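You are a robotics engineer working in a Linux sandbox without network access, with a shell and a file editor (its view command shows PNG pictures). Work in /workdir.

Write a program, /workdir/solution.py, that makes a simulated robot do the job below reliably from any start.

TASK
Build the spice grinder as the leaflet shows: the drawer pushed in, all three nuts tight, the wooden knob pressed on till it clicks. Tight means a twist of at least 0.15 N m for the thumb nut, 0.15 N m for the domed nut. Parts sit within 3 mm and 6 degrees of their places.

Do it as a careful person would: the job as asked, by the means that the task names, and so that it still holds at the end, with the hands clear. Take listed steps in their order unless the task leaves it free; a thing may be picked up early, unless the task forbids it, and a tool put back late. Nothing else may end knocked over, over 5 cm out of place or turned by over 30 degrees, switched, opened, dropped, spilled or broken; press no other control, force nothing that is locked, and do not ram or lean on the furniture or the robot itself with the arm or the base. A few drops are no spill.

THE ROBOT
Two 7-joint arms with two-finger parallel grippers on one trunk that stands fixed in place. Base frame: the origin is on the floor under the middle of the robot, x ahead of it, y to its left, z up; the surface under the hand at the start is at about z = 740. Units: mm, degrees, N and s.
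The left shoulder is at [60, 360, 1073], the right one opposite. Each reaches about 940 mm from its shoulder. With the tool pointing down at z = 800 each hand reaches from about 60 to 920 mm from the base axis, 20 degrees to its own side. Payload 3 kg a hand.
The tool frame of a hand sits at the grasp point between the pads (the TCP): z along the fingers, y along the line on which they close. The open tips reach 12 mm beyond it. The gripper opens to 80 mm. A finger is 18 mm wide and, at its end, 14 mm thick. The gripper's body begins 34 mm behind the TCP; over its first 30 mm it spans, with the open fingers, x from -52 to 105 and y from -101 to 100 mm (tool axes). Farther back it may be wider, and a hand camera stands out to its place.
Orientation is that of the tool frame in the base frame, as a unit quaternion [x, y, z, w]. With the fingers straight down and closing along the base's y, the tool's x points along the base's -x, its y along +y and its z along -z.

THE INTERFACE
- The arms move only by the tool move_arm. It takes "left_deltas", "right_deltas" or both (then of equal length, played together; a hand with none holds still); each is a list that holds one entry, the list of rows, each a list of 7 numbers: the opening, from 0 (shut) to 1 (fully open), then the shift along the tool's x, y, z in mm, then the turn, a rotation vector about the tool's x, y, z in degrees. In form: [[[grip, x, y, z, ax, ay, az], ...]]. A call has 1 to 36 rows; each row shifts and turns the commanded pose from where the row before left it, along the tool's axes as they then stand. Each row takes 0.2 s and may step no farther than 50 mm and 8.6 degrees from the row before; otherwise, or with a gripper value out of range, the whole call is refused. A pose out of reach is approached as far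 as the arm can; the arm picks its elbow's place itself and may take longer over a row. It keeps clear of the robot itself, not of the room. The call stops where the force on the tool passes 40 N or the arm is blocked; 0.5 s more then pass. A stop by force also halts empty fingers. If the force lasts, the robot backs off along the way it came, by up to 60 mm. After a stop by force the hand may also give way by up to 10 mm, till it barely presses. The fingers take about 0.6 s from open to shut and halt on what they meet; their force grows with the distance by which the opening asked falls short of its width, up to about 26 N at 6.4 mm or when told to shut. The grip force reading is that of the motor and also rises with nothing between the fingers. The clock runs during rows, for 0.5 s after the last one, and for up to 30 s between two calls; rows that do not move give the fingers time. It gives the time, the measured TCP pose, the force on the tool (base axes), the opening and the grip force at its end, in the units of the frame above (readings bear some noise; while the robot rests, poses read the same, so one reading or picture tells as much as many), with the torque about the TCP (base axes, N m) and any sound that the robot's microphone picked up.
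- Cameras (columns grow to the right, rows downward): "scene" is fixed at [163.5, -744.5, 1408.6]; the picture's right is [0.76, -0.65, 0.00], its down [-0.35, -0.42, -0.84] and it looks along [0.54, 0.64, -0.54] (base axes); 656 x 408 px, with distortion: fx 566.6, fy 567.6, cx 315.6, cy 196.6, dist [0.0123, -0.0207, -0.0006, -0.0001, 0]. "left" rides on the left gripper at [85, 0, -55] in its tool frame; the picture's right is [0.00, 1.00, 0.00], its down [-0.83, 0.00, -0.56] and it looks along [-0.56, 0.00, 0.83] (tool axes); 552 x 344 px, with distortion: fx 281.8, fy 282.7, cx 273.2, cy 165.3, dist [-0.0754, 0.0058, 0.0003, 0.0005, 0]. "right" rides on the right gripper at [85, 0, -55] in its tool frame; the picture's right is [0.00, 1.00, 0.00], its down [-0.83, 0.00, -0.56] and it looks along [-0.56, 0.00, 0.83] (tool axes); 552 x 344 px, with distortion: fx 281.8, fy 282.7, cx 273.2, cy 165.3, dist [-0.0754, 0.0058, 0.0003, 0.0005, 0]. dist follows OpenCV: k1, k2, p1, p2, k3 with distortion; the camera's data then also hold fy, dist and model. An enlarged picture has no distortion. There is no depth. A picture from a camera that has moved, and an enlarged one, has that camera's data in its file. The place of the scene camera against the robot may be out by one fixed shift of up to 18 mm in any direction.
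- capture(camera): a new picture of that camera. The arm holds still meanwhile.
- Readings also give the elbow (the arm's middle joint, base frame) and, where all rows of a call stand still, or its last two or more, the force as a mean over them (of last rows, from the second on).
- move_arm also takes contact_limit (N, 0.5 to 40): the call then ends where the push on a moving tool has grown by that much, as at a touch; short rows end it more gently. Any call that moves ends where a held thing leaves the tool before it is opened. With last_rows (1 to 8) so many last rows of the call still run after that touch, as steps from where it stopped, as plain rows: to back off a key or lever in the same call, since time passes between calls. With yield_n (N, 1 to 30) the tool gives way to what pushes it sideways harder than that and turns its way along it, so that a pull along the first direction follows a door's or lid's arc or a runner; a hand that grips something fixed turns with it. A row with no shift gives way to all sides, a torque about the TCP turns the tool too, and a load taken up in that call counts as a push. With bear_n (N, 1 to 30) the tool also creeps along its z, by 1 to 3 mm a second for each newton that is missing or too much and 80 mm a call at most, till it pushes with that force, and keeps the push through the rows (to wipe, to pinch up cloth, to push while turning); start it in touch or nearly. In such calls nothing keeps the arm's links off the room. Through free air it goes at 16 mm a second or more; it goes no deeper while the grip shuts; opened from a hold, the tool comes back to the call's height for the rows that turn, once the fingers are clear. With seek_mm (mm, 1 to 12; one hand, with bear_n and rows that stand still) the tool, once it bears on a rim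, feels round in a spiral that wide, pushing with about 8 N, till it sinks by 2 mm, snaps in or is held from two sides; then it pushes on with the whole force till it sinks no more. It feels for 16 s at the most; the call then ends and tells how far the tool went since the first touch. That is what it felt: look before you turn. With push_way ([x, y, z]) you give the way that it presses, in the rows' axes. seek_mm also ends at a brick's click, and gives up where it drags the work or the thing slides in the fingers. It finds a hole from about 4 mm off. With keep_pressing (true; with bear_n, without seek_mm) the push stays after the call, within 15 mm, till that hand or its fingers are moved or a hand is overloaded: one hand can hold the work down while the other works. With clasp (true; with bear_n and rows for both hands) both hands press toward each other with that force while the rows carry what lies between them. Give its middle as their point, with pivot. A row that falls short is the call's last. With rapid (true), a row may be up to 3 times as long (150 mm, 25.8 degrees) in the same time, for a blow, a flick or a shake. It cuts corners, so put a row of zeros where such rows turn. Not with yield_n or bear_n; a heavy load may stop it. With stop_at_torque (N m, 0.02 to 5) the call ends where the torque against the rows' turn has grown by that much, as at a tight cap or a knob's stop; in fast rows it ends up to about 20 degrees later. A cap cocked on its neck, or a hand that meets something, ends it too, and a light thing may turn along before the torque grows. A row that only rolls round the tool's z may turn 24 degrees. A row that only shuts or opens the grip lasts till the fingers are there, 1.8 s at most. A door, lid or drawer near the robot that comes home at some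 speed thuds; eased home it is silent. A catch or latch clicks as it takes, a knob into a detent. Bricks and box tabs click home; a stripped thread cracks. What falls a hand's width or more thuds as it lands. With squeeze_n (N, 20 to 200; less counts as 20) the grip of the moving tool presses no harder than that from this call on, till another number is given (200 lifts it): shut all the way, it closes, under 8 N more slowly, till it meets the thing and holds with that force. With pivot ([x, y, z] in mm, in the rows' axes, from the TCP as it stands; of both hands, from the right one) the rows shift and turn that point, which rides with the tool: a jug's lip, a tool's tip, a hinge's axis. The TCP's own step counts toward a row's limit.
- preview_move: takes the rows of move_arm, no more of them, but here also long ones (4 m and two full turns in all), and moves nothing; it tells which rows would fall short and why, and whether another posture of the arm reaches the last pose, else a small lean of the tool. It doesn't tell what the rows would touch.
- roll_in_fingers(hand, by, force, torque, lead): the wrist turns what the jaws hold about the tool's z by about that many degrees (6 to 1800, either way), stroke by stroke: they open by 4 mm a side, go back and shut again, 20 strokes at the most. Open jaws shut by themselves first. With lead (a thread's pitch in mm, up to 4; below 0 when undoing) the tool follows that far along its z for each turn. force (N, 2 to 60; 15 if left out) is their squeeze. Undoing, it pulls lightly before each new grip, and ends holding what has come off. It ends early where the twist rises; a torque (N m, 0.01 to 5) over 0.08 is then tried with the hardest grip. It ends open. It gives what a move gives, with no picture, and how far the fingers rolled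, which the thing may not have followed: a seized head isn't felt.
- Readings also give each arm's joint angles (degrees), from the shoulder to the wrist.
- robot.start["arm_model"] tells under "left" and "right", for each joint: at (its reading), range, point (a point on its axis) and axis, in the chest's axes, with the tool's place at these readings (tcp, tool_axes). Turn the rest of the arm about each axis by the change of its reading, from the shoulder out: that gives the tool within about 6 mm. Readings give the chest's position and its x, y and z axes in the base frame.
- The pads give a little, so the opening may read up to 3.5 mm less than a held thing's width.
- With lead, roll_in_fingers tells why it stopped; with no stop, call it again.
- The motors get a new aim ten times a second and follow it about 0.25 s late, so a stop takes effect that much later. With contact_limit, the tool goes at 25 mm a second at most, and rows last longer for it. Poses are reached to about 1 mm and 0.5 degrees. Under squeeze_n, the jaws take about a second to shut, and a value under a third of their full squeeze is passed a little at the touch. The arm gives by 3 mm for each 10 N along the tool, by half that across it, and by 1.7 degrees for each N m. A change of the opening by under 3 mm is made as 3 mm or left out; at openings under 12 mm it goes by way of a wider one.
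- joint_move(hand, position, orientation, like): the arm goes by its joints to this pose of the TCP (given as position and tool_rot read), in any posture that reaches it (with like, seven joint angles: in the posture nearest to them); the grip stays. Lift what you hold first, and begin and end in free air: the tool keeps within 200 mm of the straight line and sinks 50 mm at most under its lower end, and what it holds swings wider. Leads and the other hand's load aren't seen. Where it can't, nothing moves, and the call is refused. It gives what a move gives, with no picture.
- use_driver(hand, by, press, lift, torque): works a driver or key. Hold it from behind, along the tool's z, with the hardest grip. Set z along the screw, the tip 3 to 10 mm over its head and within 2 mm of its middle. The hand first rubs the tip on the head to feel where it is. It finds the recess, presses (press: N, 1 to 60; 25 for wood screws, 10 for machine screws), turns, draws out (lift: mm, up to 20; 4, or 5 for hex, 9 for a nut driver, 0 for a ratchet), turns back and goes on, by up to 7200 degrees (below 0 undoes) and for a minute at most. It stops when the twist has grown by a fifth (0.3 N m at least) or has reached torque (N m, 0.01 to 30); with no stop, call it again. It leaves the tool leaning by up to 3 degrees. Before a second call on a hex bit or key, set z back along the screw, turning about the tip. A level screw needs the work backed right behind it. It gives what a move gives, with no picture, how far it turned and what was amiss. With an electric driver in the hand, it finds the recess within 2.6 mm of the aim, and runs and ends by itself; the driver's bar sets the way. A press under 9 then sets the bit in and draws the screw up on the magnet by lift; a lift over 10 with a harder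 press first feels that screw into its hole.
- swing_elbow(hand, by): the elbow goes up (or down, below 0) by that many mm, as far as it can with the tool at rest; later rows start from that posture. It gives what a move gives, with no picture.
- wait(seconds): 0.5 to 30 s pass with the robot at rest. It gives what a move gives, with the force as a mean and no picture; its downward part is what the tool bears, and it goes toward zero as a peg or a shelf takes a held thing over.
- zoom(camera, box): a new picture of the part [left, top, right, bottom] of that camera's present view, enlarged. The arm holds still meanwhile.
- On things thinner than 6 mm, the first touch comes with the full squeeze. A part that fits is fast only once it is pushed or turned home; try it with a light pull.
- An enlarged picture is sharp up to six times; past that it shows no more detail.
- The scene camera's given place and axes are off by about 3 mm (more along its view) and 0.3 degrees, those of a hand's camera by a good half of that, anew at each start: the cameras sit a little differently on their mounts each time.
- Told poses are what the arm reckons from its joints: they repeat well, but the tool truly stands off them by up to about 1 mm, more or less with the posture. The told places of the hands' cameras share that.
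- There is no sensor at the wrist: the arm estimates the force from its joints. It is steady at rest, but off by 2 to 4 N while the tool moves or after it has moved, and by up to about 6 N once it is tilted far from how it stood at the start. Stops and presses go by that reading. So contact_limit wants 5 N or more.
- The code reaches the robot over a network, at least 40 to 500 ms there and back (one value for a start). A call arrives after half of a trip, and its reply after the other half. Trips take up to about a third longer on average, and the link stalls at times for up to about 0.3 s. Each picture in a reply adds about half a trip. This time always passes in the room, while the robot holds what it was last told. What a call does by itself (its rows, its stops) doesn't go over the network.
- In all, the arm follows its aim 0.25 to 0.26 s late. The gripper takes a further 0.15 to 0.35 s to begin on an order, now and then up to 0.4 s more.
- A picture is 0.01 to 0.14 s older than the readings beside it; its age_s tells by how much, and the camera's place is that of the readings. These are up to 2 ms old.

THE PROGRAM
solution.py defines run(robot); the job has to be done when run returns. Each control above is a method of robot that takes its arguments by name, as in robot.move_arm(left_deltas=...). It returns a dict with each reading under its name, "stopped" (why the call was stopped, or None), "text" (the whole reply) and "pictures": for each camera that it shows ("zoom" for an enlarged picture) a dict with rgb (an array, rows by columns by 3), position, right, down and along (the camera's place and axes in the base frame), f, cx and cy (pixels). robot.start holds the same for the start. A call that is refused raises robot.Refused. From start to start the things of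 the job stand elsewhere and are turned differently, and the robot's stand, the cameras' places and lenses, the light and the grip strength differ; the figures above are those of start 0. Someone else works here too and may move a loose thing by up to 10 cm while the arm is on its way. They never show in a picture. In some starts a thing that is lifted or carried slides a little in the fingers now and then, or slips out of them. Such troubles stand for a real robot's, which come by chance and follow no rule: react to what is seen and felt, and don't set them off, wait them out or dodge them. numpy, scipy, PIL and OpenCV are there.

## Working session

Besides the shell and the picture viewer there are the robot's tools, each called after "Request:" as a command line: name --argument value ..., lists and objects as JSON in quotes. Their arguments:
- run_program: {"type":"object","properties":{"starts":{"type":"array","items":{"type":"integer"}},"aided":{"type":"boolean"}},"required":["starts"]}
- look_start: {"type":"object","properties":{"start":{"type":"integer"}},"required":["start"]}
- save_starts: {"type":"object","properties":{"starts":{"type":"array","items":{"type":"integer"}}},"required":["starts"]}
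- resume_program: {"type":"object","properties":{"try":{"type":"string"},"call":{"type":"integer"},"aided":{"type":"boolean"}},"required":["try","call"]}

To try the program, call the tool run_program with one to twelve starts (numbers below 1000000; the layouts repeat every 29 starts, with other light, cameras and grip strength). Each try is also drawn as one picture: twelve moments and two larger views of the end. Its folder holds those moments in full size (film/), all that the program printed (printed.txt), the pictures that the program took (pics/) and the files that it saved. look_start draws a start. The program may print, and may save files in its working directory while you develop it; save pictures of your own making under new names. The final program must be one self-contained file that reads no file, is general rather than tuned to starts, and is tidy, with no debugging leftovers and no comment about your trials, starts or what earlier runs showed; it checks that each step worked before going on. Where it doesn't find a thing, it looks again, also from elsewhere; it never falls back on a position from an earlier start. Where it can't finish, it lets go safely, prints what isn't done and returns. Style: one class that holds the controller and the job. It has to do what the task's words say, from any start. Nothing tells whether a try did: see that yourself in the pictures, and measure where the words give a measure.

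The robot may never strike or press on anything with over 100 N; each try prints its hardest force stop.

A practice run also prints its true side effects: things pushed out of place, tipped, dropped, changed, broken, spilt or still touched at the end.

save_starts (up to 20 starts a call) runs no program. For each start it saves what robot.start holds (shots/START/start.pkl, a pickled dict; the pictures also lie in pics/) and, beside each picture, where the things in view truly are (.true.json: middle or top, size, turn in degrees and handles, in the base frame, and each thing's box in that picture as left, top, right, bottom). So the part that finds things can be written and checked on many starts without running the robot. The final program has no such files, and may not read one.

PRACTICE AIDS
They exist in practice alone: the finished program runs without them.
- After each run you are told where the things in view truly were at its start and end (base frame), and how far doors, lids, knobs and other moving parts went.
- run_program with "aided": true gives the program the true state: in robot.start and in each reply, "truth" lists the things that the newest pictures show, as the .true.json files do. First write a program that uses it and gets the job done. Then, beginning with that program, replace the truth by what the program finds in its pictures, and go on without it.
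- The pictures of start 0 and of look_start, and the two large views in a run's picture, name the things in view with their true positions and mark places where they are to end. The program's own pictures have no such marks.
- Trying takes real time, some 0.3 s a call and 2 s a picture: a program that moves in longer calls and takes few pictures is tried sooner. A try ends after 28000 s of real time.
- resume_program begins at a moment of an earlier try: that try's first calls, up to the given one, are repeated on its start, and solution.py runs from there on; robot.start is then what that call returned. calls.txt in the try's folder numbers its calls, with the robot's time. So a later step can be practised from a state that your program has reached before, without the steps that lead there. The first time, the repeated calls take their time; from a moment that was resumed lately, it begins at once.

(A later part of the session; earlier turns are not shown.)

Request:
run_program --starts '[10,11,12,13,14,15,16,17,18,19]' --aided true

```text
start 10: the program ran to its end; ended at 12 s after 12 calls; force stops 0; side effects: none; picture: runs/013_start10/film.png
truly, at the start (base frame, mm): spice grinder case middle [661.0, -20.0, 813.0], turned 76.0 degrees; grinder drawer middle [512.0, 222.0, 762.0], turned 19.0 degrees; grinding ring middle [794.0, -32.0, 751.0], turned -107.0 degrees; cone shaft middle [694.0, 117.0, 791.0], turned -75.0 degrees; copper hopper middle [681.0, 301.0, 761.0], turned 91.0 degrees; iron bridge middle [736.0, -300.0, 754.0], turned -90.0 degrees; white bushing middle [674.0, -219.0, 747.0], turned -160.0 degrees; notched collar middle [578.0, -158.0, 744.0], turned -107.0 degrees; red crank middle [548.0, -239.0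, 752.0], turned 0.0 degrees; thumb nut middle [517.0, 78.0, 747.0], turned -150.0 degrees; thumb nut middle [676.0, -146.0, 747.0], turned 56.0 degrees; domed nut middle [819.0, -242.0, 749.0], turned 24.0 degrees; wooden knob middle [612.0, -300.0, 754.0], turned 149.0 degrees; grinder parts rest middle [708.0, -300.0, 745.0], turned -90.0 degrees
truly, at the end (base frame, mm): spice grinder case middle [661.0, -20.0, 813.0], turned 76.0 degrees; grinder drawer middle [512.0, 222.0, 762.0], turned 19.0 degrees; grinding ring middle [794.0, -32.0, 751.0], turned -107.0 degrees; cone shaft middle [694.0, 117.0, 791.0], turned -75.0 degrees; copper hopper middle [681.0, 301.0, 761.0], turned 91.0 degrees; iron bridge middle [736.0, -300.0, 754.0], turned -90.0 degrees; white bushing middle [674.0, -219.0, 747.0], turned -160.0 degrees; notched collar middle [578.0, -158.0, 744.0], turned -107.0 degrees; red crank middle [548.0, -239.0, 752.0], turned 0.0 degrees; thumb nut middle [517.0, 78.0, 747.0], turned -150.0 degrees; thumb nut middle [676.0, -146.0, 747.0], turned 56.0 degrees; domed nut middle [819.0, -242.0, 749.0], turned 24.0 degrees; wooden knob middle [612.0, -300.0, 754.0], turned 149.0 degrees; grinder parts rest middle [708.0, -300.0, 745.0], turned -90.0 degrees

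start 11: the program ran to its end; ended at 11 s after 12 calls; force stops 0; side effects: none; picture: runs/013_start11/film.png
truly, at the start (base frame, mm): spice grinder case middle [805.0, 92.0, 813.0], turned -116.0 degrees; grinder drawer middle [627.0, 282.0, 762.0], turned -124.0 degrees; grinding ring middle [839.0, 391.0, 751.0], turned 144.0 degrees; cone shaft middle [841.0, 294.0, 791.0], turned -82.0 degrees; copper hopper middle [633.0, 440.0, 761.0], turned -174.0 degrees; iron bridge middle [846.0, -194.0, 754.0], turned -86.0 degrees; white bushing middle [670.0, 40.0, 747.0], turned 47.0 degrees; notched collar middle [529.0, -130.0, 744.0], turned 117.0 degrees; red crank middle [694.0, -132.0, 752.0], turned 113.0 degrees; thumb nut middle [660.0, -293.0, 747.0], turned -58.0 degrees; thumb nut middle [627.0, 121.0, 747.0], turned 143.0 degrees; domed nut middle [555.0, -67.0, 749.0], turned 46.0 degrees; wooden knob middle [405.0, -192.0, 754.0], turned -116.0 degrees; grinder parts rest middle [818.0, -195.0, 745.0], turned -86.0 degrees; leaflet middle [1010.0, -261.0, 873.0], turned -83.0 degrees
truly, at the end (base frame, mm): spice grinder case middle [805.0, 92.0, 813.0], turned -116.0 degrees; grinder drawer middle [627.0, 282.0, 762.0], turned -124.0 degrees; grinding ring middle [839.0, 391.0, 751.0], turned 144.0 degrees; cone shaft middle [841.0, 294.0, 791.0], turned -82.0 degrees; copper hopper middle [633.0, 440.0, 761.0], turned -174.0 degrees; iron bridge middle [846.0, -194.0, 754.0], turned -86.0 degrees; white bushing middle [670.0, 40.0, 747.0], turned 47.0 degrees; notched collar middle [529.0, -130.0, 744.0], turned 117.0 degrees; red crank middle [694.0, -132.0, 752.0], turned 113.0 degrees; thumb nut middle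 [660.0, -293.0, 747.0], turned -58.0 degrees; thumb nut middle [627.0, 121.0, 747.0], turned 143.0 degrees; domed nut middle [555.0, -67.0, 749.0], turned 46.0 degrees; wooden knob middle [405.0, -192.0, 754.0], turned -116.0 degrees

start 12: the program ran to its end; ended at 12 s after 12 calls; force stops 0; side effects: none; picture: runs/013_start12/film.png
truly, at the start (base frame, mm): spice grinder case middle [531.0, 252.0, 813.0], turned 107.0 degrees; grinder drawer middle [529.0, 40.0, 762.0], turned 83.0 degrees; grinding ring middle [884.0, 271.0, 751.0], turned 74.0 degrees; cone shaft middle [662.0, 291.0, 791.0], turned -120.0 degrees; copper hopper middle [731.0, 425.0, 761.0], turned 87.0 degrees; iron bridge middle [747.0, -207.0, 754.0], turned -95.0 degrees; white bushing middle [556.0, -212.0, 747.0], turned 145.0 degrees; notched collar middle [776.0, -55.0, 744.0], turned -95.0 degrees; red crank middle [651.0, -268.0, 752.0], turned -85.0 degrees; thumb nut middle [549.0, -126.0, 747.0], turned 33.0 degrees; thumb nut middle [811.0, -186.0, 747.0], turned -127.0 degrees; domed nut middle [457.0, -209.0, 749.0], turned -44.0 degrees; wooden knob middle [550.0, -66.0, 754.0], turned -29.0 degrees; grinder parts rest middle [719.0, -205.0, 745.0], turned -95.0 degrees
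truly, at the end (base frame, mm): spice grinder case middle [531.0, 252.0, 813.0], turned 107.0 degrees; grinder drawer middle [529.0, 40.0, 762.0], turned 83.0 degrees; grinding ring middle [884.0, 271.0, 751.0], turned 74.0 degrees; copper hopper middle [731.0, 425.0, 761.0], turned 87.0 degrees; iron bridge middle [747.0, -207.0, 754.0], turned -95.0 degrees; white bushing middle [556.0, -212.0, 747.0], turned 145.0 degrees; notched collar middle [776.0, -55.0, 744.0], turned -95.0 degrees; red crank middle [651.0, -268.0, 752.0], turned -85.0 degrees; thumb nut middle [549.0, -126.0, 747.0], turned 33.0 degrees; thumb nut middle [811.0, -186.0, 747.0], turned -127.0 degrees; domed nut middle [457.0, -209.0, 749.0], turned -44.0 degrees; wooden knob middle [550.0, -66.0, 754.0], turned -29.0 degrees; grinder parts rest middle [719.0, -205.0, 745.0], turned -95.0 degrees

start 13: the program ran to its end; ended at 13 s after 12 calls; force stops 0; side effects: none; picture: runs/013_start13/film.png
truly, at the start (base frame, mm): spice grinder case middle [616.0, -75.0, 813.0], turned 169.0 degrees; grinder drawer middle [516.0, 100.0, 762.0], turned 90.0 degrees; grinding ring middle [877.0, -94.0, 751.0], turned 125.0 degrees; cone shaft middle [746.0, 125.0, 791.0], turned -64.0 degrees; copper hopper middle [587.0, 281.0, 761.0], turned -129.0 degrees; iron bridge middle [663.0, -272.0, 754.0], turned -70.0 degrees; white bushing middle [436.0, -240.0, 747.0], turned -129.0 degrees; notched collar middle [455.0, -82.0, 744.0], turned -65.0 degrees; red crank middle [682.0, -463.0, 752.0], turned 77.0 degrees; thumb nut middle [763.0, -101.0, 747.0], turned 150.0 degrees; thumb nut middle [452.0, -442.0, 747.0], turned -172.0 degrees; domed nut middle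 [482.0, -148.0, 749.0], turned -130.0 degrees; wooden knob middle [743.0, -196.0, 754.0], turned 25.0 degrees; grinder parts rest middle [637.0, -282.0, 745.0], turned -70.0 degrees
truly, at the end (base frame, mm): spice grinder case middle [616.0, -75.0, 813.0], turned 169.0 degrees; grinder drawer middle [516.0, 100.0, 762.0], turned 90.0 degrees; grinding ring middle [877.0, -94.0, 751.0], turned 125.0 degrees; cone shaft middle [746.0, 125.0, 791.0], turned -64.0 degrees; copper hopper middle [587.0, 281.0, 761.0], turned -129.0 degrees; iron bridge middle [663.0, -272.0, 754.0], turned -70.0 degrees; white bushing middle [436.0, -240.0, 747.0], turned -129.0 degrees; notched collar middle [455.0, -82.0, 744.0], turned -65.0 degrees; red crank middle [682.0, -463.0, 752.0], turned 77.0 degrees; thumb nut middle [763.0, -101.0, 747.0], turned 150.0 degrees; thumb nut middle [452.0, -442.0, 747.0], turned -172.0 degrees; domed nut middle [482.0, -148.0, 749.0], turned -130.0 degrees; wooden knob middle [743.0, -196.0, 754.0], turned 25.0 degrees; grinder parts rest middle [637.0, -282.0, 745.0], turned -70.0 degrees

start 14: the program ran to its end; ended at 10 s after 12 calls; force stops 0; side effects: none; picture: runs/013_start14/film.png
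truly, at the start (base frame, mm): spice grinder case middle [752.0, 54.0, 813.0], turned 100.0 degrees; grinder drawer middle [468.0, 102.0, 762.0], turned 90.0 degrees; grinding ring middle [817.0, 211.0, 751.0], turned 161.0 degrees; cone shaft middle [713.0, 339.0, 791.0], turned -103.0 degrees; copper hopper middle [529.0, 266.0, 761.0], turned 36.0 degrees; iron bridge middle [804.0, -164.0, 754.0], turned -107.0 degrees; white bushing middle [810.0, 280.0, 747.0], turned 114.0 degrees; notched collar middle [544.0, -318.0, 744.0], turned 141.0 degrees; red crank middle [606.0, -140.0, 752.0], turned 5.0 degrees; thumb nut middle [606.0, 153.0, 747.0], turned -24.0 degrees; thumb nut middle [584.0, 26.0, 747.0], turned -113.0 degrees; domed nut middle [563.0, -58.0, 749.0], turned -141.0 degrees; wooden knob middle [594.0, -217.0, 754.0], turned 74.0 degrees; grinder parts rest middle [778.0, -155.0, 745.0], turned -107.0 degrees; leaflet middle [983.0, -165.0, 873.0], turned -88.0 degrees
truly, at the end (base frame, mm): spice grinder case middle [752.0, 54.0, 813.0], turned 100.0 degrees; grinder drawer middle [468.0, 102.0, 762.0], turned 90.0 degrees; grinding ring middle [817.0, 211.0, 751.0], turned 161.0 degrees; copper hopper middle [529.0, 266.0, 761.0], turned 36.0 degrees; iron bridge middle [804.0, -164.0, 754.0], turned -107.0 degrees; white bushing middle [810.0, 280.0, 747.0], turned 114.0 degrees; notched collar middle [544.0, -318.0, 744.0], turned 141.0 degrees; red crank middle [606.0, -140.0, 752.0], turned 5.0 degrees; thumb nut middle [606.0, 153.0, 747.0], turned -24.0 degrees; thumb nut middle [584.0, 26.0, 747.0], turned -113.0 degrees; domed nut middle [563.0, -58.0, 749.0], turned -141.0 degrees; wooden knob middle [594.0, -217.0, 754.0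], turned 74.0 degrees; grinder parts rest middle [778.0, -155.0, 745.0], turned -107.0 degrees

start 15: the program ran to its end; ended at 9 s after 12 calls; force stops 0; side effects: none; picture: runs/013_start15/film.png
truly, at the start (base frame, mm): spice grinder case middle [739.0, 100.0, 813.0], turned 91.0 degrees; grinder drawer middle [546.0, 163.0, 762.0], turned 72.0 degrees; grinding ring middle [893.0, 277.0, 751.0], turned -164.0 degrees; cone shaft middle [804.0, 346.0, 791.0], turned -80.0 degrees; copper hopper middle [661.0, 339.0, 761.0], turned 52.0 degrees; iron bridge middle [842.0, -104.0, 754.0], turned -89.0 degrees; white bushing middle [827.0, -225.0, 747.0], turned -36.0 degrees; notched collar middle [548.0, -142.0, 744.0], turned 83.0 degrees; red crank middle [855.0, 142.0, 752.0], turned 101.0 degrees; thumb nut middle [501.0, 32.0, 747.0], turned 76.0 degrees; thumb nut middle [722.0, -73.0, 747.0], turned 134.0 degrees; domed nut middle [621.0, -38.0, 749.0], turned -111.0 degrees; wooden knob middle [659.0, -211.0, 754.0], turned 25.0 degrees
truly, at the end (base frame, mm): spice grinder case middle [739.0, 100.0, 813.0], turned 91.0 degrees; grinder drawer middle [546.0, 163.0, 762.0], turned 72.0 degrees; grinding ring middle [893.0, 277.0, 751.0], turned -164.0 degrees; cone shaft middle [804.0, 346.0, 791.0], turned -80.0 degrees; copper hopper middle [661.0, 339.0, 761.0], turned 52.0 degrees; iron bridge middle [842.0, -104.0, 754.0], turned -89.0 degrees; white bushing middle [827.0, -225.0, 747.0], turned -36.0 degrees; notched collar middle [548.0, -142.0, 744.0], turned 83.0 degrees; red crank middle [855.0, 142.0, 752.0], turned 101.0 degrees; thumb nut middle [501.0, 32.0, 747.0], turned 76.0 degrees; thumb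 nut middle [722.0, -73.0, 747.0], turned 134.0 degrees; domed nut middle [621.0, -38.0, 749.0], turned -111.0 degrees; wooden knob middle [659.0, -211.0, 754.0], turned 25.0 degrees

start 16: the program ran to its end; ended at 14 s after 12 calls; force stops 0; side effects: none; picture: runs/013_start16/film.png
truly, at the start (base frame, mm): spice grinder case middle [694.0, 52.0, 813.0], turned 56.0 degrees; grinder drawer middle [604.0, 292.0, 762.0], turned 66.0 degrees; grinding ring middle [857.0, 186.0, 751.0], turned 86.0 degrees; cone shaft middle [723.0, 199.0, 791.0], turned -55.0 degrees; copper hopper middle [616.0, 429.0, 761.0], turned -172.0 degrees; iron bridge middle [808.0, -180.0, 754.0], turned -90.0 degrees; white bushing middle [512.0, 43.0, 747.0], turned 135.0 degrees; notched collar middle [613.0, -289.0, 744.0], turned -127.0 degrees; red crank middle [854.0, -30.0, 752.0], turned 96.0 degrees; thumb nut middle [753.0, -76.0, 747.0], turned 79.0 degrees; thumb nut middle [578.0, -193.0, 747.0], turned -97.0 degrees; domed nut middle [483.0, -43.0, 749.0], turned 109.0 degrees; wooden knob middle [625.0, -94.0, 754.0], turned -137.0 degrees; grinder parts rest middle [780.0, -180.0, 745.0], turned -90.0 degrees; leaflet middle [1026.0, -300.0, 873.0], turned -95.0 degrees
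truly, at the end (base frame, mm): spice grinder case middle [694.0, 52.0, 813.0], turned 56.0 degrees; grinder drawer middle [604.0, 292.0, 762.0], turned 66.0 degrees; grinding ring middle [857.0, 186.0, 751.0], turned 86.0 degrees; cone shaft middle [723.0, 199.0, 791.0], turned -55.0 degrees; copper hopper middle [616.0, 429.0, 761.0], turned -172.0 degrees; iron bridge middle [808.0, -180.0, 754.0], turned -90.0 degrees; white bushing middle [512.0, 43.0, 747.0], turned 135.0 degrees; notched collar middle [613.0, -289.0, 744.0], turned -127.0 degrees; red crank middle [854.0, -30.0, 752.0], turned 96.0 degrees; thumb nut middle [753.0, -76.0, 747.0], turned 79.0 degrees; thumb nut middle [578.0, -193.0, 747.0], turned -97.0 degrees; domed nut middle [483.0, -43.0, 749.0], turned 109.0 degrees; wooden knob middle [625.0, -94.0, 754.0], turned -137.0 degrees; grinder parts rest middle [780.0, -180.0, 745.0], turned -90.0 degrees

start 17: the program ran to its end; ended at 10 s after 12 calls; force stops 0; side effects: none; picture: runs/013_start17/film.png
truly, at the start (base frame, mm): spice grinder case middle [742.0, 48.0, 813.0], turned -90.0 degrees; grinder drawer middle [550.0, 204.0, 762.0], turned 113.0 degrees; grinding ring middle [830.0, 215.0, 751.0], turned -24.0 degrees; cone shaft middle [823.0, 334.0, 791.0], turned -71.0 degrees; copper hopper middle [509.0, 405.0, 761.0], turned 86.0 degrees; iron bridge middle [785.0, -155.0, 754.0], turned -106.0 degrees; white bushing middle [551.0, 90.0, 747.0], turned 146.0 degrees; notched collar middle [622.0, -6.0, 744.0], turned 26.0 degrees; red crank middle [880.0, 74.0, 752.0], turned -53.0 degrees; thumb nut middle [681.0, -332.0, 747.0], turned 31.0 degrees; thumb nut middle [444.0, -154.0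, 747.0], turned 178.0 degrees; domed nut middle [803.0, -331.0, 749.0], turned 149.0 degrees; wooden knob middle [502.0, -63.0, 754.0], turned -173.0 degrees; grinder parts rest middle [759.0, -147.0, 745.0], turned -106.0 degrees
truly, at the end (base frame, mm): spice grinder case middle [742.0, 48.0, 813.0], turned -90.0 degrees; grinder drawer middle [550.0, 204.0, 762.0], turned 113.0 degrees; grinding ring middle [830.0, 215.0, 751.0], turned -24.0 degrees; cone shaft middle [823.0, 334.0, 791.0], turned -71.0 degrees; copper hopper middle [509.0, 405.0, 761.0], turned 86.0 degrees; iron bridge middle [785.0, -155.0, 754.0], turned -106.0 degrees; white bushing middle [551.0, 90.0, 747.0], turned 146.0 degrees; notched collar middle [622.0, -6.0, 744.0], turned 26.0 degrees; thumb nut middle [681.0, -332.0, 747.0], turned 31.0 degrees; thumb nut middle [444.0, -154.0, 747.0], turned 178.0 degrees; domed nut middle [803.0, -331.0, 749.0], turned 149.0 degrees; wooden knob middle [502.0, -63.0, 754.0], turned -173.0 degrees; grinder parts rest middle [759.0, -147.0, 745.0], turned -106.0 degrees

start 18: the program ran to its end; ended at 13 s after 12 calls; force stops 0; side effects: none; picture: runs/013_start18/film.png
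truly, at the start (base frame, mm): spice grinder case middle [491.0, 107.0, 813.0], turned -122.0 degrees; grinder drawer middle [742.0, 33.0, 762.0], turned -172.0 degrees; grinding ring middle [847.0, 277.0, 751.0], turned -16.0 degrees; cone shaft middle [775.0, 184.0, 791.0], turned -130.0 degrees; copper hopper middle [590.0, 321.0, 761.0], turned 146.0 degrees; iron bridge middle [743.0, -159.0, 754.0], turned -90.0 degrees; white bushing middle [857.0, 40.0, 747.0], turned -61.0 degrees; notched collar middle [776.0, -276.0, 744.0], turned 161.0 degrees; red crank middle [640.0, -323.0, 752.0], turned 81.0 degrees; thumb nut middle [557.0, -160.0, 747.0], turned 70.0 degrees; thumb nut middle [506.0, -68.0, 747.0], turned 174.0 degrees; domed nut middle [580.0, -292.0, 749.0], turned 73.0 degrees; wooden knob middle [477.0, -174.0, 754.0], turned 92.0 degrees; grinder parts rest middle [715.0, -159.0, 745.0], turned -90.0 degrees
truly, at the end (base frame, mm): spice grinder case middle [491.0, 107.0, 813.0], turned -122.0 degrees; grinder drawer middle [742.0, 33.0, 762.0], turned -172.0 degrees; grinding ring middle [847.0, 277.0, 751.0], turned -16.0 degrees; cone shaft middle [775.0, 184.0, 791.0], turned -130.0 degrees; copper hopper middle [590.0, 321.0, 761.0], turned 146.0 degrees; iron bridge middle [743.0, -159.0, 754.0], turned -90.0 degrees; notched collar middle [776.0, -276.0, 744.0], turned 161.0 degrees; red crank middle [640.0, -323.0, 752.0], turned 81.0 degrees; thumb nut middle [557.0, -160.0, 747.0], turned 70.0 degrees; thumb nut middle [506.0, -68.0, 747.0], turned 174.0 degrees; domed nut middle [580.0, -292.0, 749.0], turned 73.0 degrees; wooden knob middle [477.0, -174.0, 754.0], turned 92.0 degrees; grinder parts rest middle [715.0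, -159.0, 745.0], turned -90.0 degrees

start 19: the program ran to its end; ended at 10 s after 12 calls; force stops 0; side effects: none; picture: runs/013_start19/film.png
truly, at the start (base frame, mm): spice grinder case middle [681.0, 12.0, 813.0], turned -101.0 degrees; grinder drawer middle [474.0, 248.0, 762.0], turned -146.0 degrees; grinding ring middle [880.0, -63.0, 751.0], turned -159.0 degrees; cone shaft middle [717.0, 245.0, 791.0], turned -76.0 degrees; copper hopper middle [484.0, -45.0, 761.0], turned 75.0 degrees; iron bridge middle [736.0, -209.0, 754.0], turned -88.0 degrees; white bushing middle [679.0, -118.0, 747.0], turned -93.0 degrees; notched collar middle [447.0, -238.0, 744.0], turned 113.0 degrees; red crank middle [697.0, -383.0, 752.0], turned -105.0 degrees; thumb nut middle [489.0, -444.0, 747.0], turned 120.0 degrees; thumb nut middle [779.0, -110.0, 747.0], turned -90.0 degrees; domed nut middle [478.0, -300.0, 749.0], turned -32.0 degrees; wooden knob middle [594.0, -279.0, 754.0], turned -123.0 degrees; grinder parts rest middle [708.0, -209.0, 745.0], turned -88.0 degrees; leaflet middle [947.0, -399.0, 873.0], turned -82.0 degrees
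truly, at the end (base frame, mm): spice grinder case middle [681.0, 12.0, 813.0], turned -101.0 degrees; grinder drawer middle [474.0, 248.0, 762.0], turned -146.0 degrees; grinding ring middle [880.0, -63.0, 751.0], turned -159.0 degrees; cone shaft middle [717.0, 245.0, 791.0], turned -76.0 degrees; copper hopper middle [484.0, -45.0, 761.0], turned 75.0 degrees; iron bridge middle [736.0, -209.0, 754.0], turned -88.0 degrees; notched collar middle [447.0, -238.0, 744.0], turned 113.0 degrees; red crank middle [697.0, -383.0, 752.0], turned -105.0 degrees; thumb nut middle [489.0, -444.0, 747.0], turned 120.0 degrees; thumb nut middle [779.0, -110.0, 747.0], turned -90.0 degrees; domed nut middle [478.0, -300.0, 749.0], turned -32.0 degrees; wooden knob middle [594.0, -279.0, 754.0], turned -123.0 degrees; grinder parts rest middle [708.0, -209.0, 745.0], turned -88.0 degrees
```

View /workdir/m1.png

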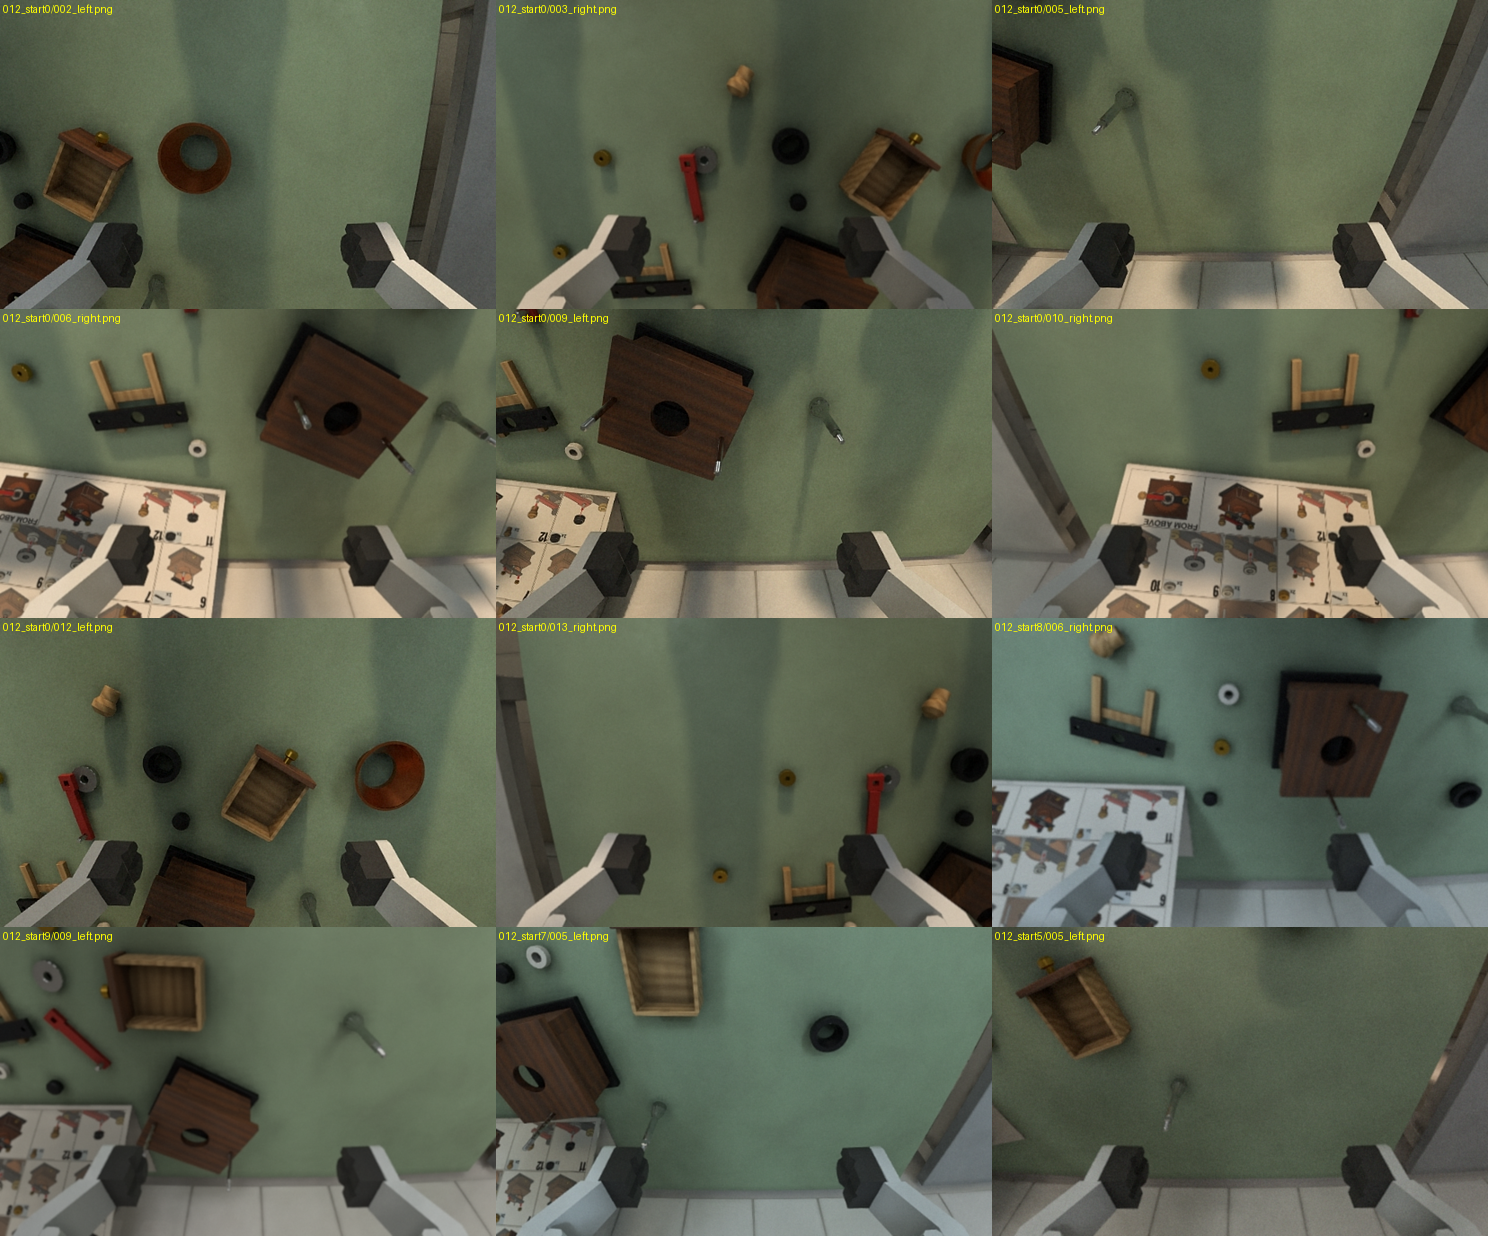

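```bash
cd /workdir; ls; cat lib0.py; cat e1.py; cat geo.py; cat mont.py; cat tab.py
```

```text
e1.py
geo.py
lib0.py
m1.png
m2.png
mont.py
pics
runs
shots
solution.py
start0
tab.py
import numpy as np, cv2, time, json, pickle
from scipy.spatial.transform import Rotation as Rot
def Rz(a): return Rot.from_euler('z',a,degrees=True).as_matrix()
def Ry(a): return Rot.from_euler('y',a,degrees=True).as_matrix()
def Rx(a): return Rot.from_euler('x',a,degrees=True).as_matrix()
DOWN=np.diag([-1.,1,-1])
def down(yaw,tilt=0): return Rz(yaw)@DOWN@Ry(tilt)
CAMP=np.array([85.,0,-55]); CAMA=np.array([-0.5623,0,0.827])
class B:
    verbose=False
    def __init__(s,robot):
        s.robot=robot; s.r=robot.start; s.grip={'left':1.,'right':1.}; s.truth={}
        for h in s.grip:
            g=s.r[h+'_finger_gap']; s.grip[h]=0. if s.r[h+'_finger_force']>5 else min(1,g/80)
        s.note(s.r); s.n=0; s.cmd={h:s.pose(h) for h in s.grip}
    def note(s,r):
        if 'left_position' in r: s.r=r
        seen={}
        for t in r.get('truth',[]) or []:
            seen.setdefault(t['name'],[]).append(t)
        s.truth.update(seen)
        return r
    def T(s,n,k=0): return s.truth[n][k]
    def pose(s,h): return np.array(s.r[h+'_position'],float),Rot.from_quat(s.r[h+'_tool_rot']).as_matrix()
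    def rows(s,h,targets,step=45,grip=None,ang=8):
        p,R=s.cmd[h]; out=[]; g=s.grip[h] if grip is None else grip
        for p1,R1 in targets:
            p1=np.array(p1,float)
            if R1 is None: R1=R
            rv=Rot.from_matrix(R.T@R1).as_rotvec(degrees=True)
            n=max(1,int(np.ceil(max(np.linalg.norm(p1-p)/step,np.linalg.norm(rv)/ang))))
            d=(p1-p)/n; dR=Rot.from_rotvec(rv/n,degrees=True).as_matrix()
            for i in range(n):
                out.append([g,*map(float,R.T@d),*map(float,rv/n)]); R=R@dR
            p=p1
        return out
    def play(s,h,rows,**kw):
        for i in range(0,len(rows),36):
            t=time.time()
            r=s.note(s.robot.move_arm(**{h+'_deltas':[rows[i:i+36]]},**kw)); s.n+=1
            s.grip[h]=rows[i:i+36][-1][0]
            p,R=s.cmd[h]
            for w in rows[i:i+36]:
                p=p+R@np.array(w[1:4]); R=R@Rot.from_rotvec(w[4:],degrees=True).as_matrix()
            s.cmd[h]=s.pose(h) if r['stopped'] or 'bear_n' in kw or 'yield_n' in kw or 'short' in r['text'] else (p,R)
            if r['stopped'] or s.extra(r) or s.verbose: print(f"[{r['clock']:.1f}] {h} p{r[h+'_position']} F{r[h+'_wrist_force']} T{r[h+'_wrist_torque']} gap {r[h+'_finger_gap']} f {r[h+'_finger_force']} {(r['stopped'] or '')[:75]} {s.extra(r)}")
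            if r['stopped']: break
        return r
    def extra(s,r):
        return ' | '.join(l[:300] for l in r['text'].split('\n') if not l.startswith(('left_','right_','chest','clock','left joints','right joints','stops so','stopped in')))
    def go(s,h,*targets,step=45,grip=None,**kw):
        return s.play(h,s.rows(h,targets,step,grip),**kw)
    def setgrip(s,h,mm,**kw): return s.play(h,[[mm/80,0,0,0,0,0,0]],**kw)
    def campose(s,target,yaw,tilt,dist):
        R=down(yaw,tilt); c=np.array(target,float)-R@CAMA*dist
        return c-R@CAMP,R
    def shot(s,cam):
        r=s.note(s.robot.capture(camera=cam)); return r['pictures'][cam]
    def zoom(s,cam,box):
        r=s.note(s.robot.zoom(camera=cam,box=[int(b) for b in box])); return r['pictures']['zoom']
    def see(s,*names,cam='scene'):
        s.shot(cam)
        for n in names: print('   TRUE',n,[(t['centre'],t['yaw'],t['tilt'],t['foot_top_z']) for t in s.truth[n]])
    def P(s,n,x=0,y=0,z=0,k=0):
        t=s.T(n,k); return np.array([*t['centre'][:2],740.])+Rz(t['yaw'])@np.array([x,y,z])
    def via(s,h,p,R,z=960,**kw):
        p0,_=s.cmd[h]
        return s.go(h,([p0[0],p0[1],max(z,p0[2])],None),([p[0],p[1],max(z,p[2])],R),(p,R),**kw)
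    def rel(s,h,d,**kw): return s.go(h,(s.cmd[h][0]+d,None),**kw)
    def call(s,name,h,**kw):
        r=s.note(getattr(s.robot,name)(hand=h,**kw)); s.cmd[h]=s.pose(h)
        print(f"[{r['clock']:.1f}] {name} {h} p{r[h+'_position']} F{r[h+'_wrist_force']} T{r[h+'_wrist_torque']} gap {r[h+'_finger_gap']} {(r['stopped'] or '')[:75]} {s.extra(r)}")
        return r
    def near(s,h,z=3,v=250): return s.zoom(h,[273-276/z,v-172/z,273+276/z,v+172/z])
Z=np.array([0,0,1.])
CASE='spice grinder case'
def run(robot):
    b=B(robot)
    for x,t,yl,yr in ((480,20,380,-60),(690,0,380,-60),(690,0,120,-330),(480,20,120,-330)):
        L=b.rows('left',[([x,yl,1020],down(0,t))]); R=b.rows('right',[([x,yr,1020],down(0,t))])
        n=max(len(L),len(R)); pad=[[1,0,0,0,0,0,0]]
        r=b.note(robot.move_arm(left_deltas=[L+pad*(n+1-len(L))],right_deltas=[R+pad*(n+1-len(R))]))
        b.cmd={'left':(np.array([x,yl,1020.]),down(0,t)),'right':(np.array([x,yr,1020.]),down(0,t))}
        if r['stopped'] or b.extra(r): print(r['stopped'],b.extra(r))
        for h in ('left','right'):
            b.shot(h)
    json.dump(b.truth,open('truth.json','w'))
import json,numpy as np,cv2
from PIL import Image
from lib0 import Rz
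def load(path):
    d=json.load(open(path.replace('.png','.json'))); d={k:(np.array(v) if isinstance(v,list) else v) for k,v in d.items()}
    d['rgb']=np.array(Image.open(path).convert('RGB')); return d
def ray(p,u,v): return p['along']+p['right']*(u-p['cx'])/p['f']+p['down']*(v-p['cy'])/p['f']
def hit(p,u,v,p0,n):
    d=ray(p,u,v); return p['position']+d*((np.array(p0)-p['position'])@n)/(d@n)
def rev(p,c,u,v,r=0):
    """(lateral, z) of a pixel on the vertical plane r in front of the axis at c"""
    n=np.array([c[0],c[1],0])-p['position']; n[2]=0; n/=np.linalg.norm(n)
    q=hit(p,u,v,np.array([c[0],c[1],0])-n*r,n); t=np.array([-n[1],n[0],0])
    return round(float((q-[c[0],c[1],0])@t),1),round(float(q[2]-740),1)
def loc(p,c,yaw,u,v,axis,val):
    R=Rz(yaw); o=np.array([c[0],c[1],740.]); q=hit(p,u,v,o+R[:,axis]*val,R[:,axis]); return np.round(R.T@(q-o),1)
import sys
from PIL import Image, ImageDraw
def mont(files,out,cols=2,scale=1.0):
    ims=[Image.open(f).convert('RGB') for f in files]
    w=int(max(i.width for i in ims)*scale);h=int(max(i.height for i in ims)*scale)
    rows=(len(ims)+cols-1)//cols
    M=Image.new('RGB',(w*cols,h*rows))
    for k,i in enumerate(ims):
        i=i.resize((int(i.width*scale),int(i.height*scale)),Image.LANCZOS)
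        ImageDraw.Draw(i).text((3,3),'/'.join(files[k].split('/')[-3::2]),fill=(255,255,0))
        M.paste(i,((k%cols)*w,(k//cols)*h))
    M.save(out)
if __name__=='__main__':
    mont(sys.argv[4:],sys.argv[1],int(sys.argv[2]),float(sys.argv[3]))
import json,sys,glob,pickle
rows={}
for s in sorted(int(p.split('/')[1]) for p in glob.glob('shots/*')):
    T={}
    for c in ('scene','left','right'):
        for t in json.load(open(f'shots/{s}/pics/000_{c}.true.json'))['things']:
            T[(t['name'],tuple(t['centre']))]=t
    for (n,c),t in T.items():
        rows.setdefault(n,[]).append((s,[int(x) for x in c],int(t['yaw']),t['tilt'],[int(x) for x in t['foot_top_z']],[int(x) for x in t['size']]))
for n,r in rows.items():
    print(n, set(tuple(x[5]) for x in r))
    print('  '+'; '.join(f"{x[0]}:{x[1][0]},{x[1][1]},{x[1][2]} y{x[2]}"+(f" T{x[3]}" if x[3] else '') for x in r))
```

```bash
cd /workdir; ls runs; ls runs/012_start0 runs/012_start0/pics; cat runs/012_start0/truth.json | head -c 3000; echo; cat runs/012_start0/pics/001_left.json 2>/dev/null
```

```text
002_start0
003_start1
004_start1
005_start1
006_start1
007_start1
008_start1
009_start1
010_start1
011_start1
012_start0
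012_start1
012_start2
012_start3
012_start4
012_start5
012_start6
012_start7
012_start8
012_start9
013_start10
013_start11
013_start12
013_start13
013_start14
013_start15
013_start16
013_start17
013_start18
013_start19
runs/012_start0:
calls.txt
film
film.png
pics
printed.txt
solution.py
truth.json

runs/012_start0/pics:
000_left.json
000_left.png
000_right.json
000_right.png
000_scene.json
000_scene.png
002_left.json
002_left.png
003_right.json
003_right.png
005_left.json
005_left.png
006_right.json
006_right.png
009_left.json
009_left.png
010_right.json
010_right.png
012_left.json
012_left.png
013_right.json
013_right.png
{"spice grinder case": [{"name": "spice grinder case", "centre": [726.0, 45.0, 813.0], "size": [148.0, 132.0, 147.0], "yaw": 67.0, "tilt": 0, "foot_top_z": [740.0, 887.0]}], "grinder drawer": [{"name": "grinder drawer", "centre": [537.0, 155.0, 762.0], "size": [90.0, 126.0, 45.0], "yaw": -121.0, "tilt": 0, "foot_top_z": [740.0, 785.0]}], "grinding ring": [{"name": "grinding ring", "centre": [503.0, 8.0, 751.0], "size": [52.0, 52.0, 22.0], "yaw": -130.0, "tilt": 0, "foot_top_z": [740.0, 762.0]}], "cone shaft": [{"name": "cone shaft", "centre": [743.0, 229.0, 791.0], "size": [25.0, 25.0, 103.0], "yaw": -116.0, "tilt": 0, "foot_top_z": [740.0, 843.0]}], "copper hopper": [{"name": "copper hopper", "centre": [515.0, 315.0, 761.0], "size": [96.0, 96.0, 42.0], "yaw": 106.0, "tilt": 0, "foot_top_z": [740.0, 782.0]}], "iron bridge": [{"name": "iron bridge", "centre": [758.0, -213.0, 754.0], "size": [140.0, 28.0, 8.0], "yaw": -84.0, "tilt": 0, "foot_top_z": [750.0, 758.0]}], "white bushing": [{"name": "white bushing", "centre": [811.0, -134.0, 747.0], "size": [26.0, 26.0, 15.0], "yaw": -85.0, "tilt": 0, "foot_top_z": [740.0, 755.0]}], "notched collar": [{"name":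 "notched collar", "centre": [528.0, -116.0, 744.0], "size": [40.0, 40.0, 9.0], "yaw": 111.0, "tilt": 0, "foot_top_z": [740.0, 749.0]}], "red crank": [{"name": "red crank", "centre": [574.0, -133.0, 758.0], "size": [110.0, 22.0, 25.0], "yaw": 7.0, "tilt": 10, "foot_top_z": [740.0, 776.0]}], "thumb nut": [{"name": "thumb nut", "centre": [526.0, -266.0, 747.0], "size": [24.0, 24.0, 14.0], "yaw": 1.0, "tilt": 0, "foot_top_z": [740.0, 754.0]}, {"name": "thumb nut", "centre": [693.0, -366.0, 747.0], "size": [24.0, 24.0, 14.0], "yaw": -23.0, "tilt": 0, "foot_top_z": [740.0, 754.0]}], "domed nut": [{"name": "domed nut", "centre": [593.0, 26.0, 749.0], "size": [26.0, 26.0, 19.0], "yaw": -48.0, "tilt": 0, "foot_top_z": [740.0, 759.0]}], "wooden knob": [{"name": "wooden knob", "centre": [417.0, -63.0, 754.0], "size": [30.0, 30.0, 37.0], "yaw": 151.0, "tilt": 80, "foot_top_z": [736.0, 772.0]}], "grinder parts rest": [{"name": "grinder parts rest", "centre": [730.0, -217.0, 745.0], "size": [84.0, 104.0, 10.0], "yaw": -84.0, "tilt": 0, "foot_top_z": [740.0, 750.0]}], "leaflet": [{"name": "leaflet", "centre": [969.0, -317.0, 873.0], "size": [420.0, 193.0, 265.0], "yaw": -98.0, "tilt": 0, "foot_top_z": [740.0, 1005.0]}]}
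```

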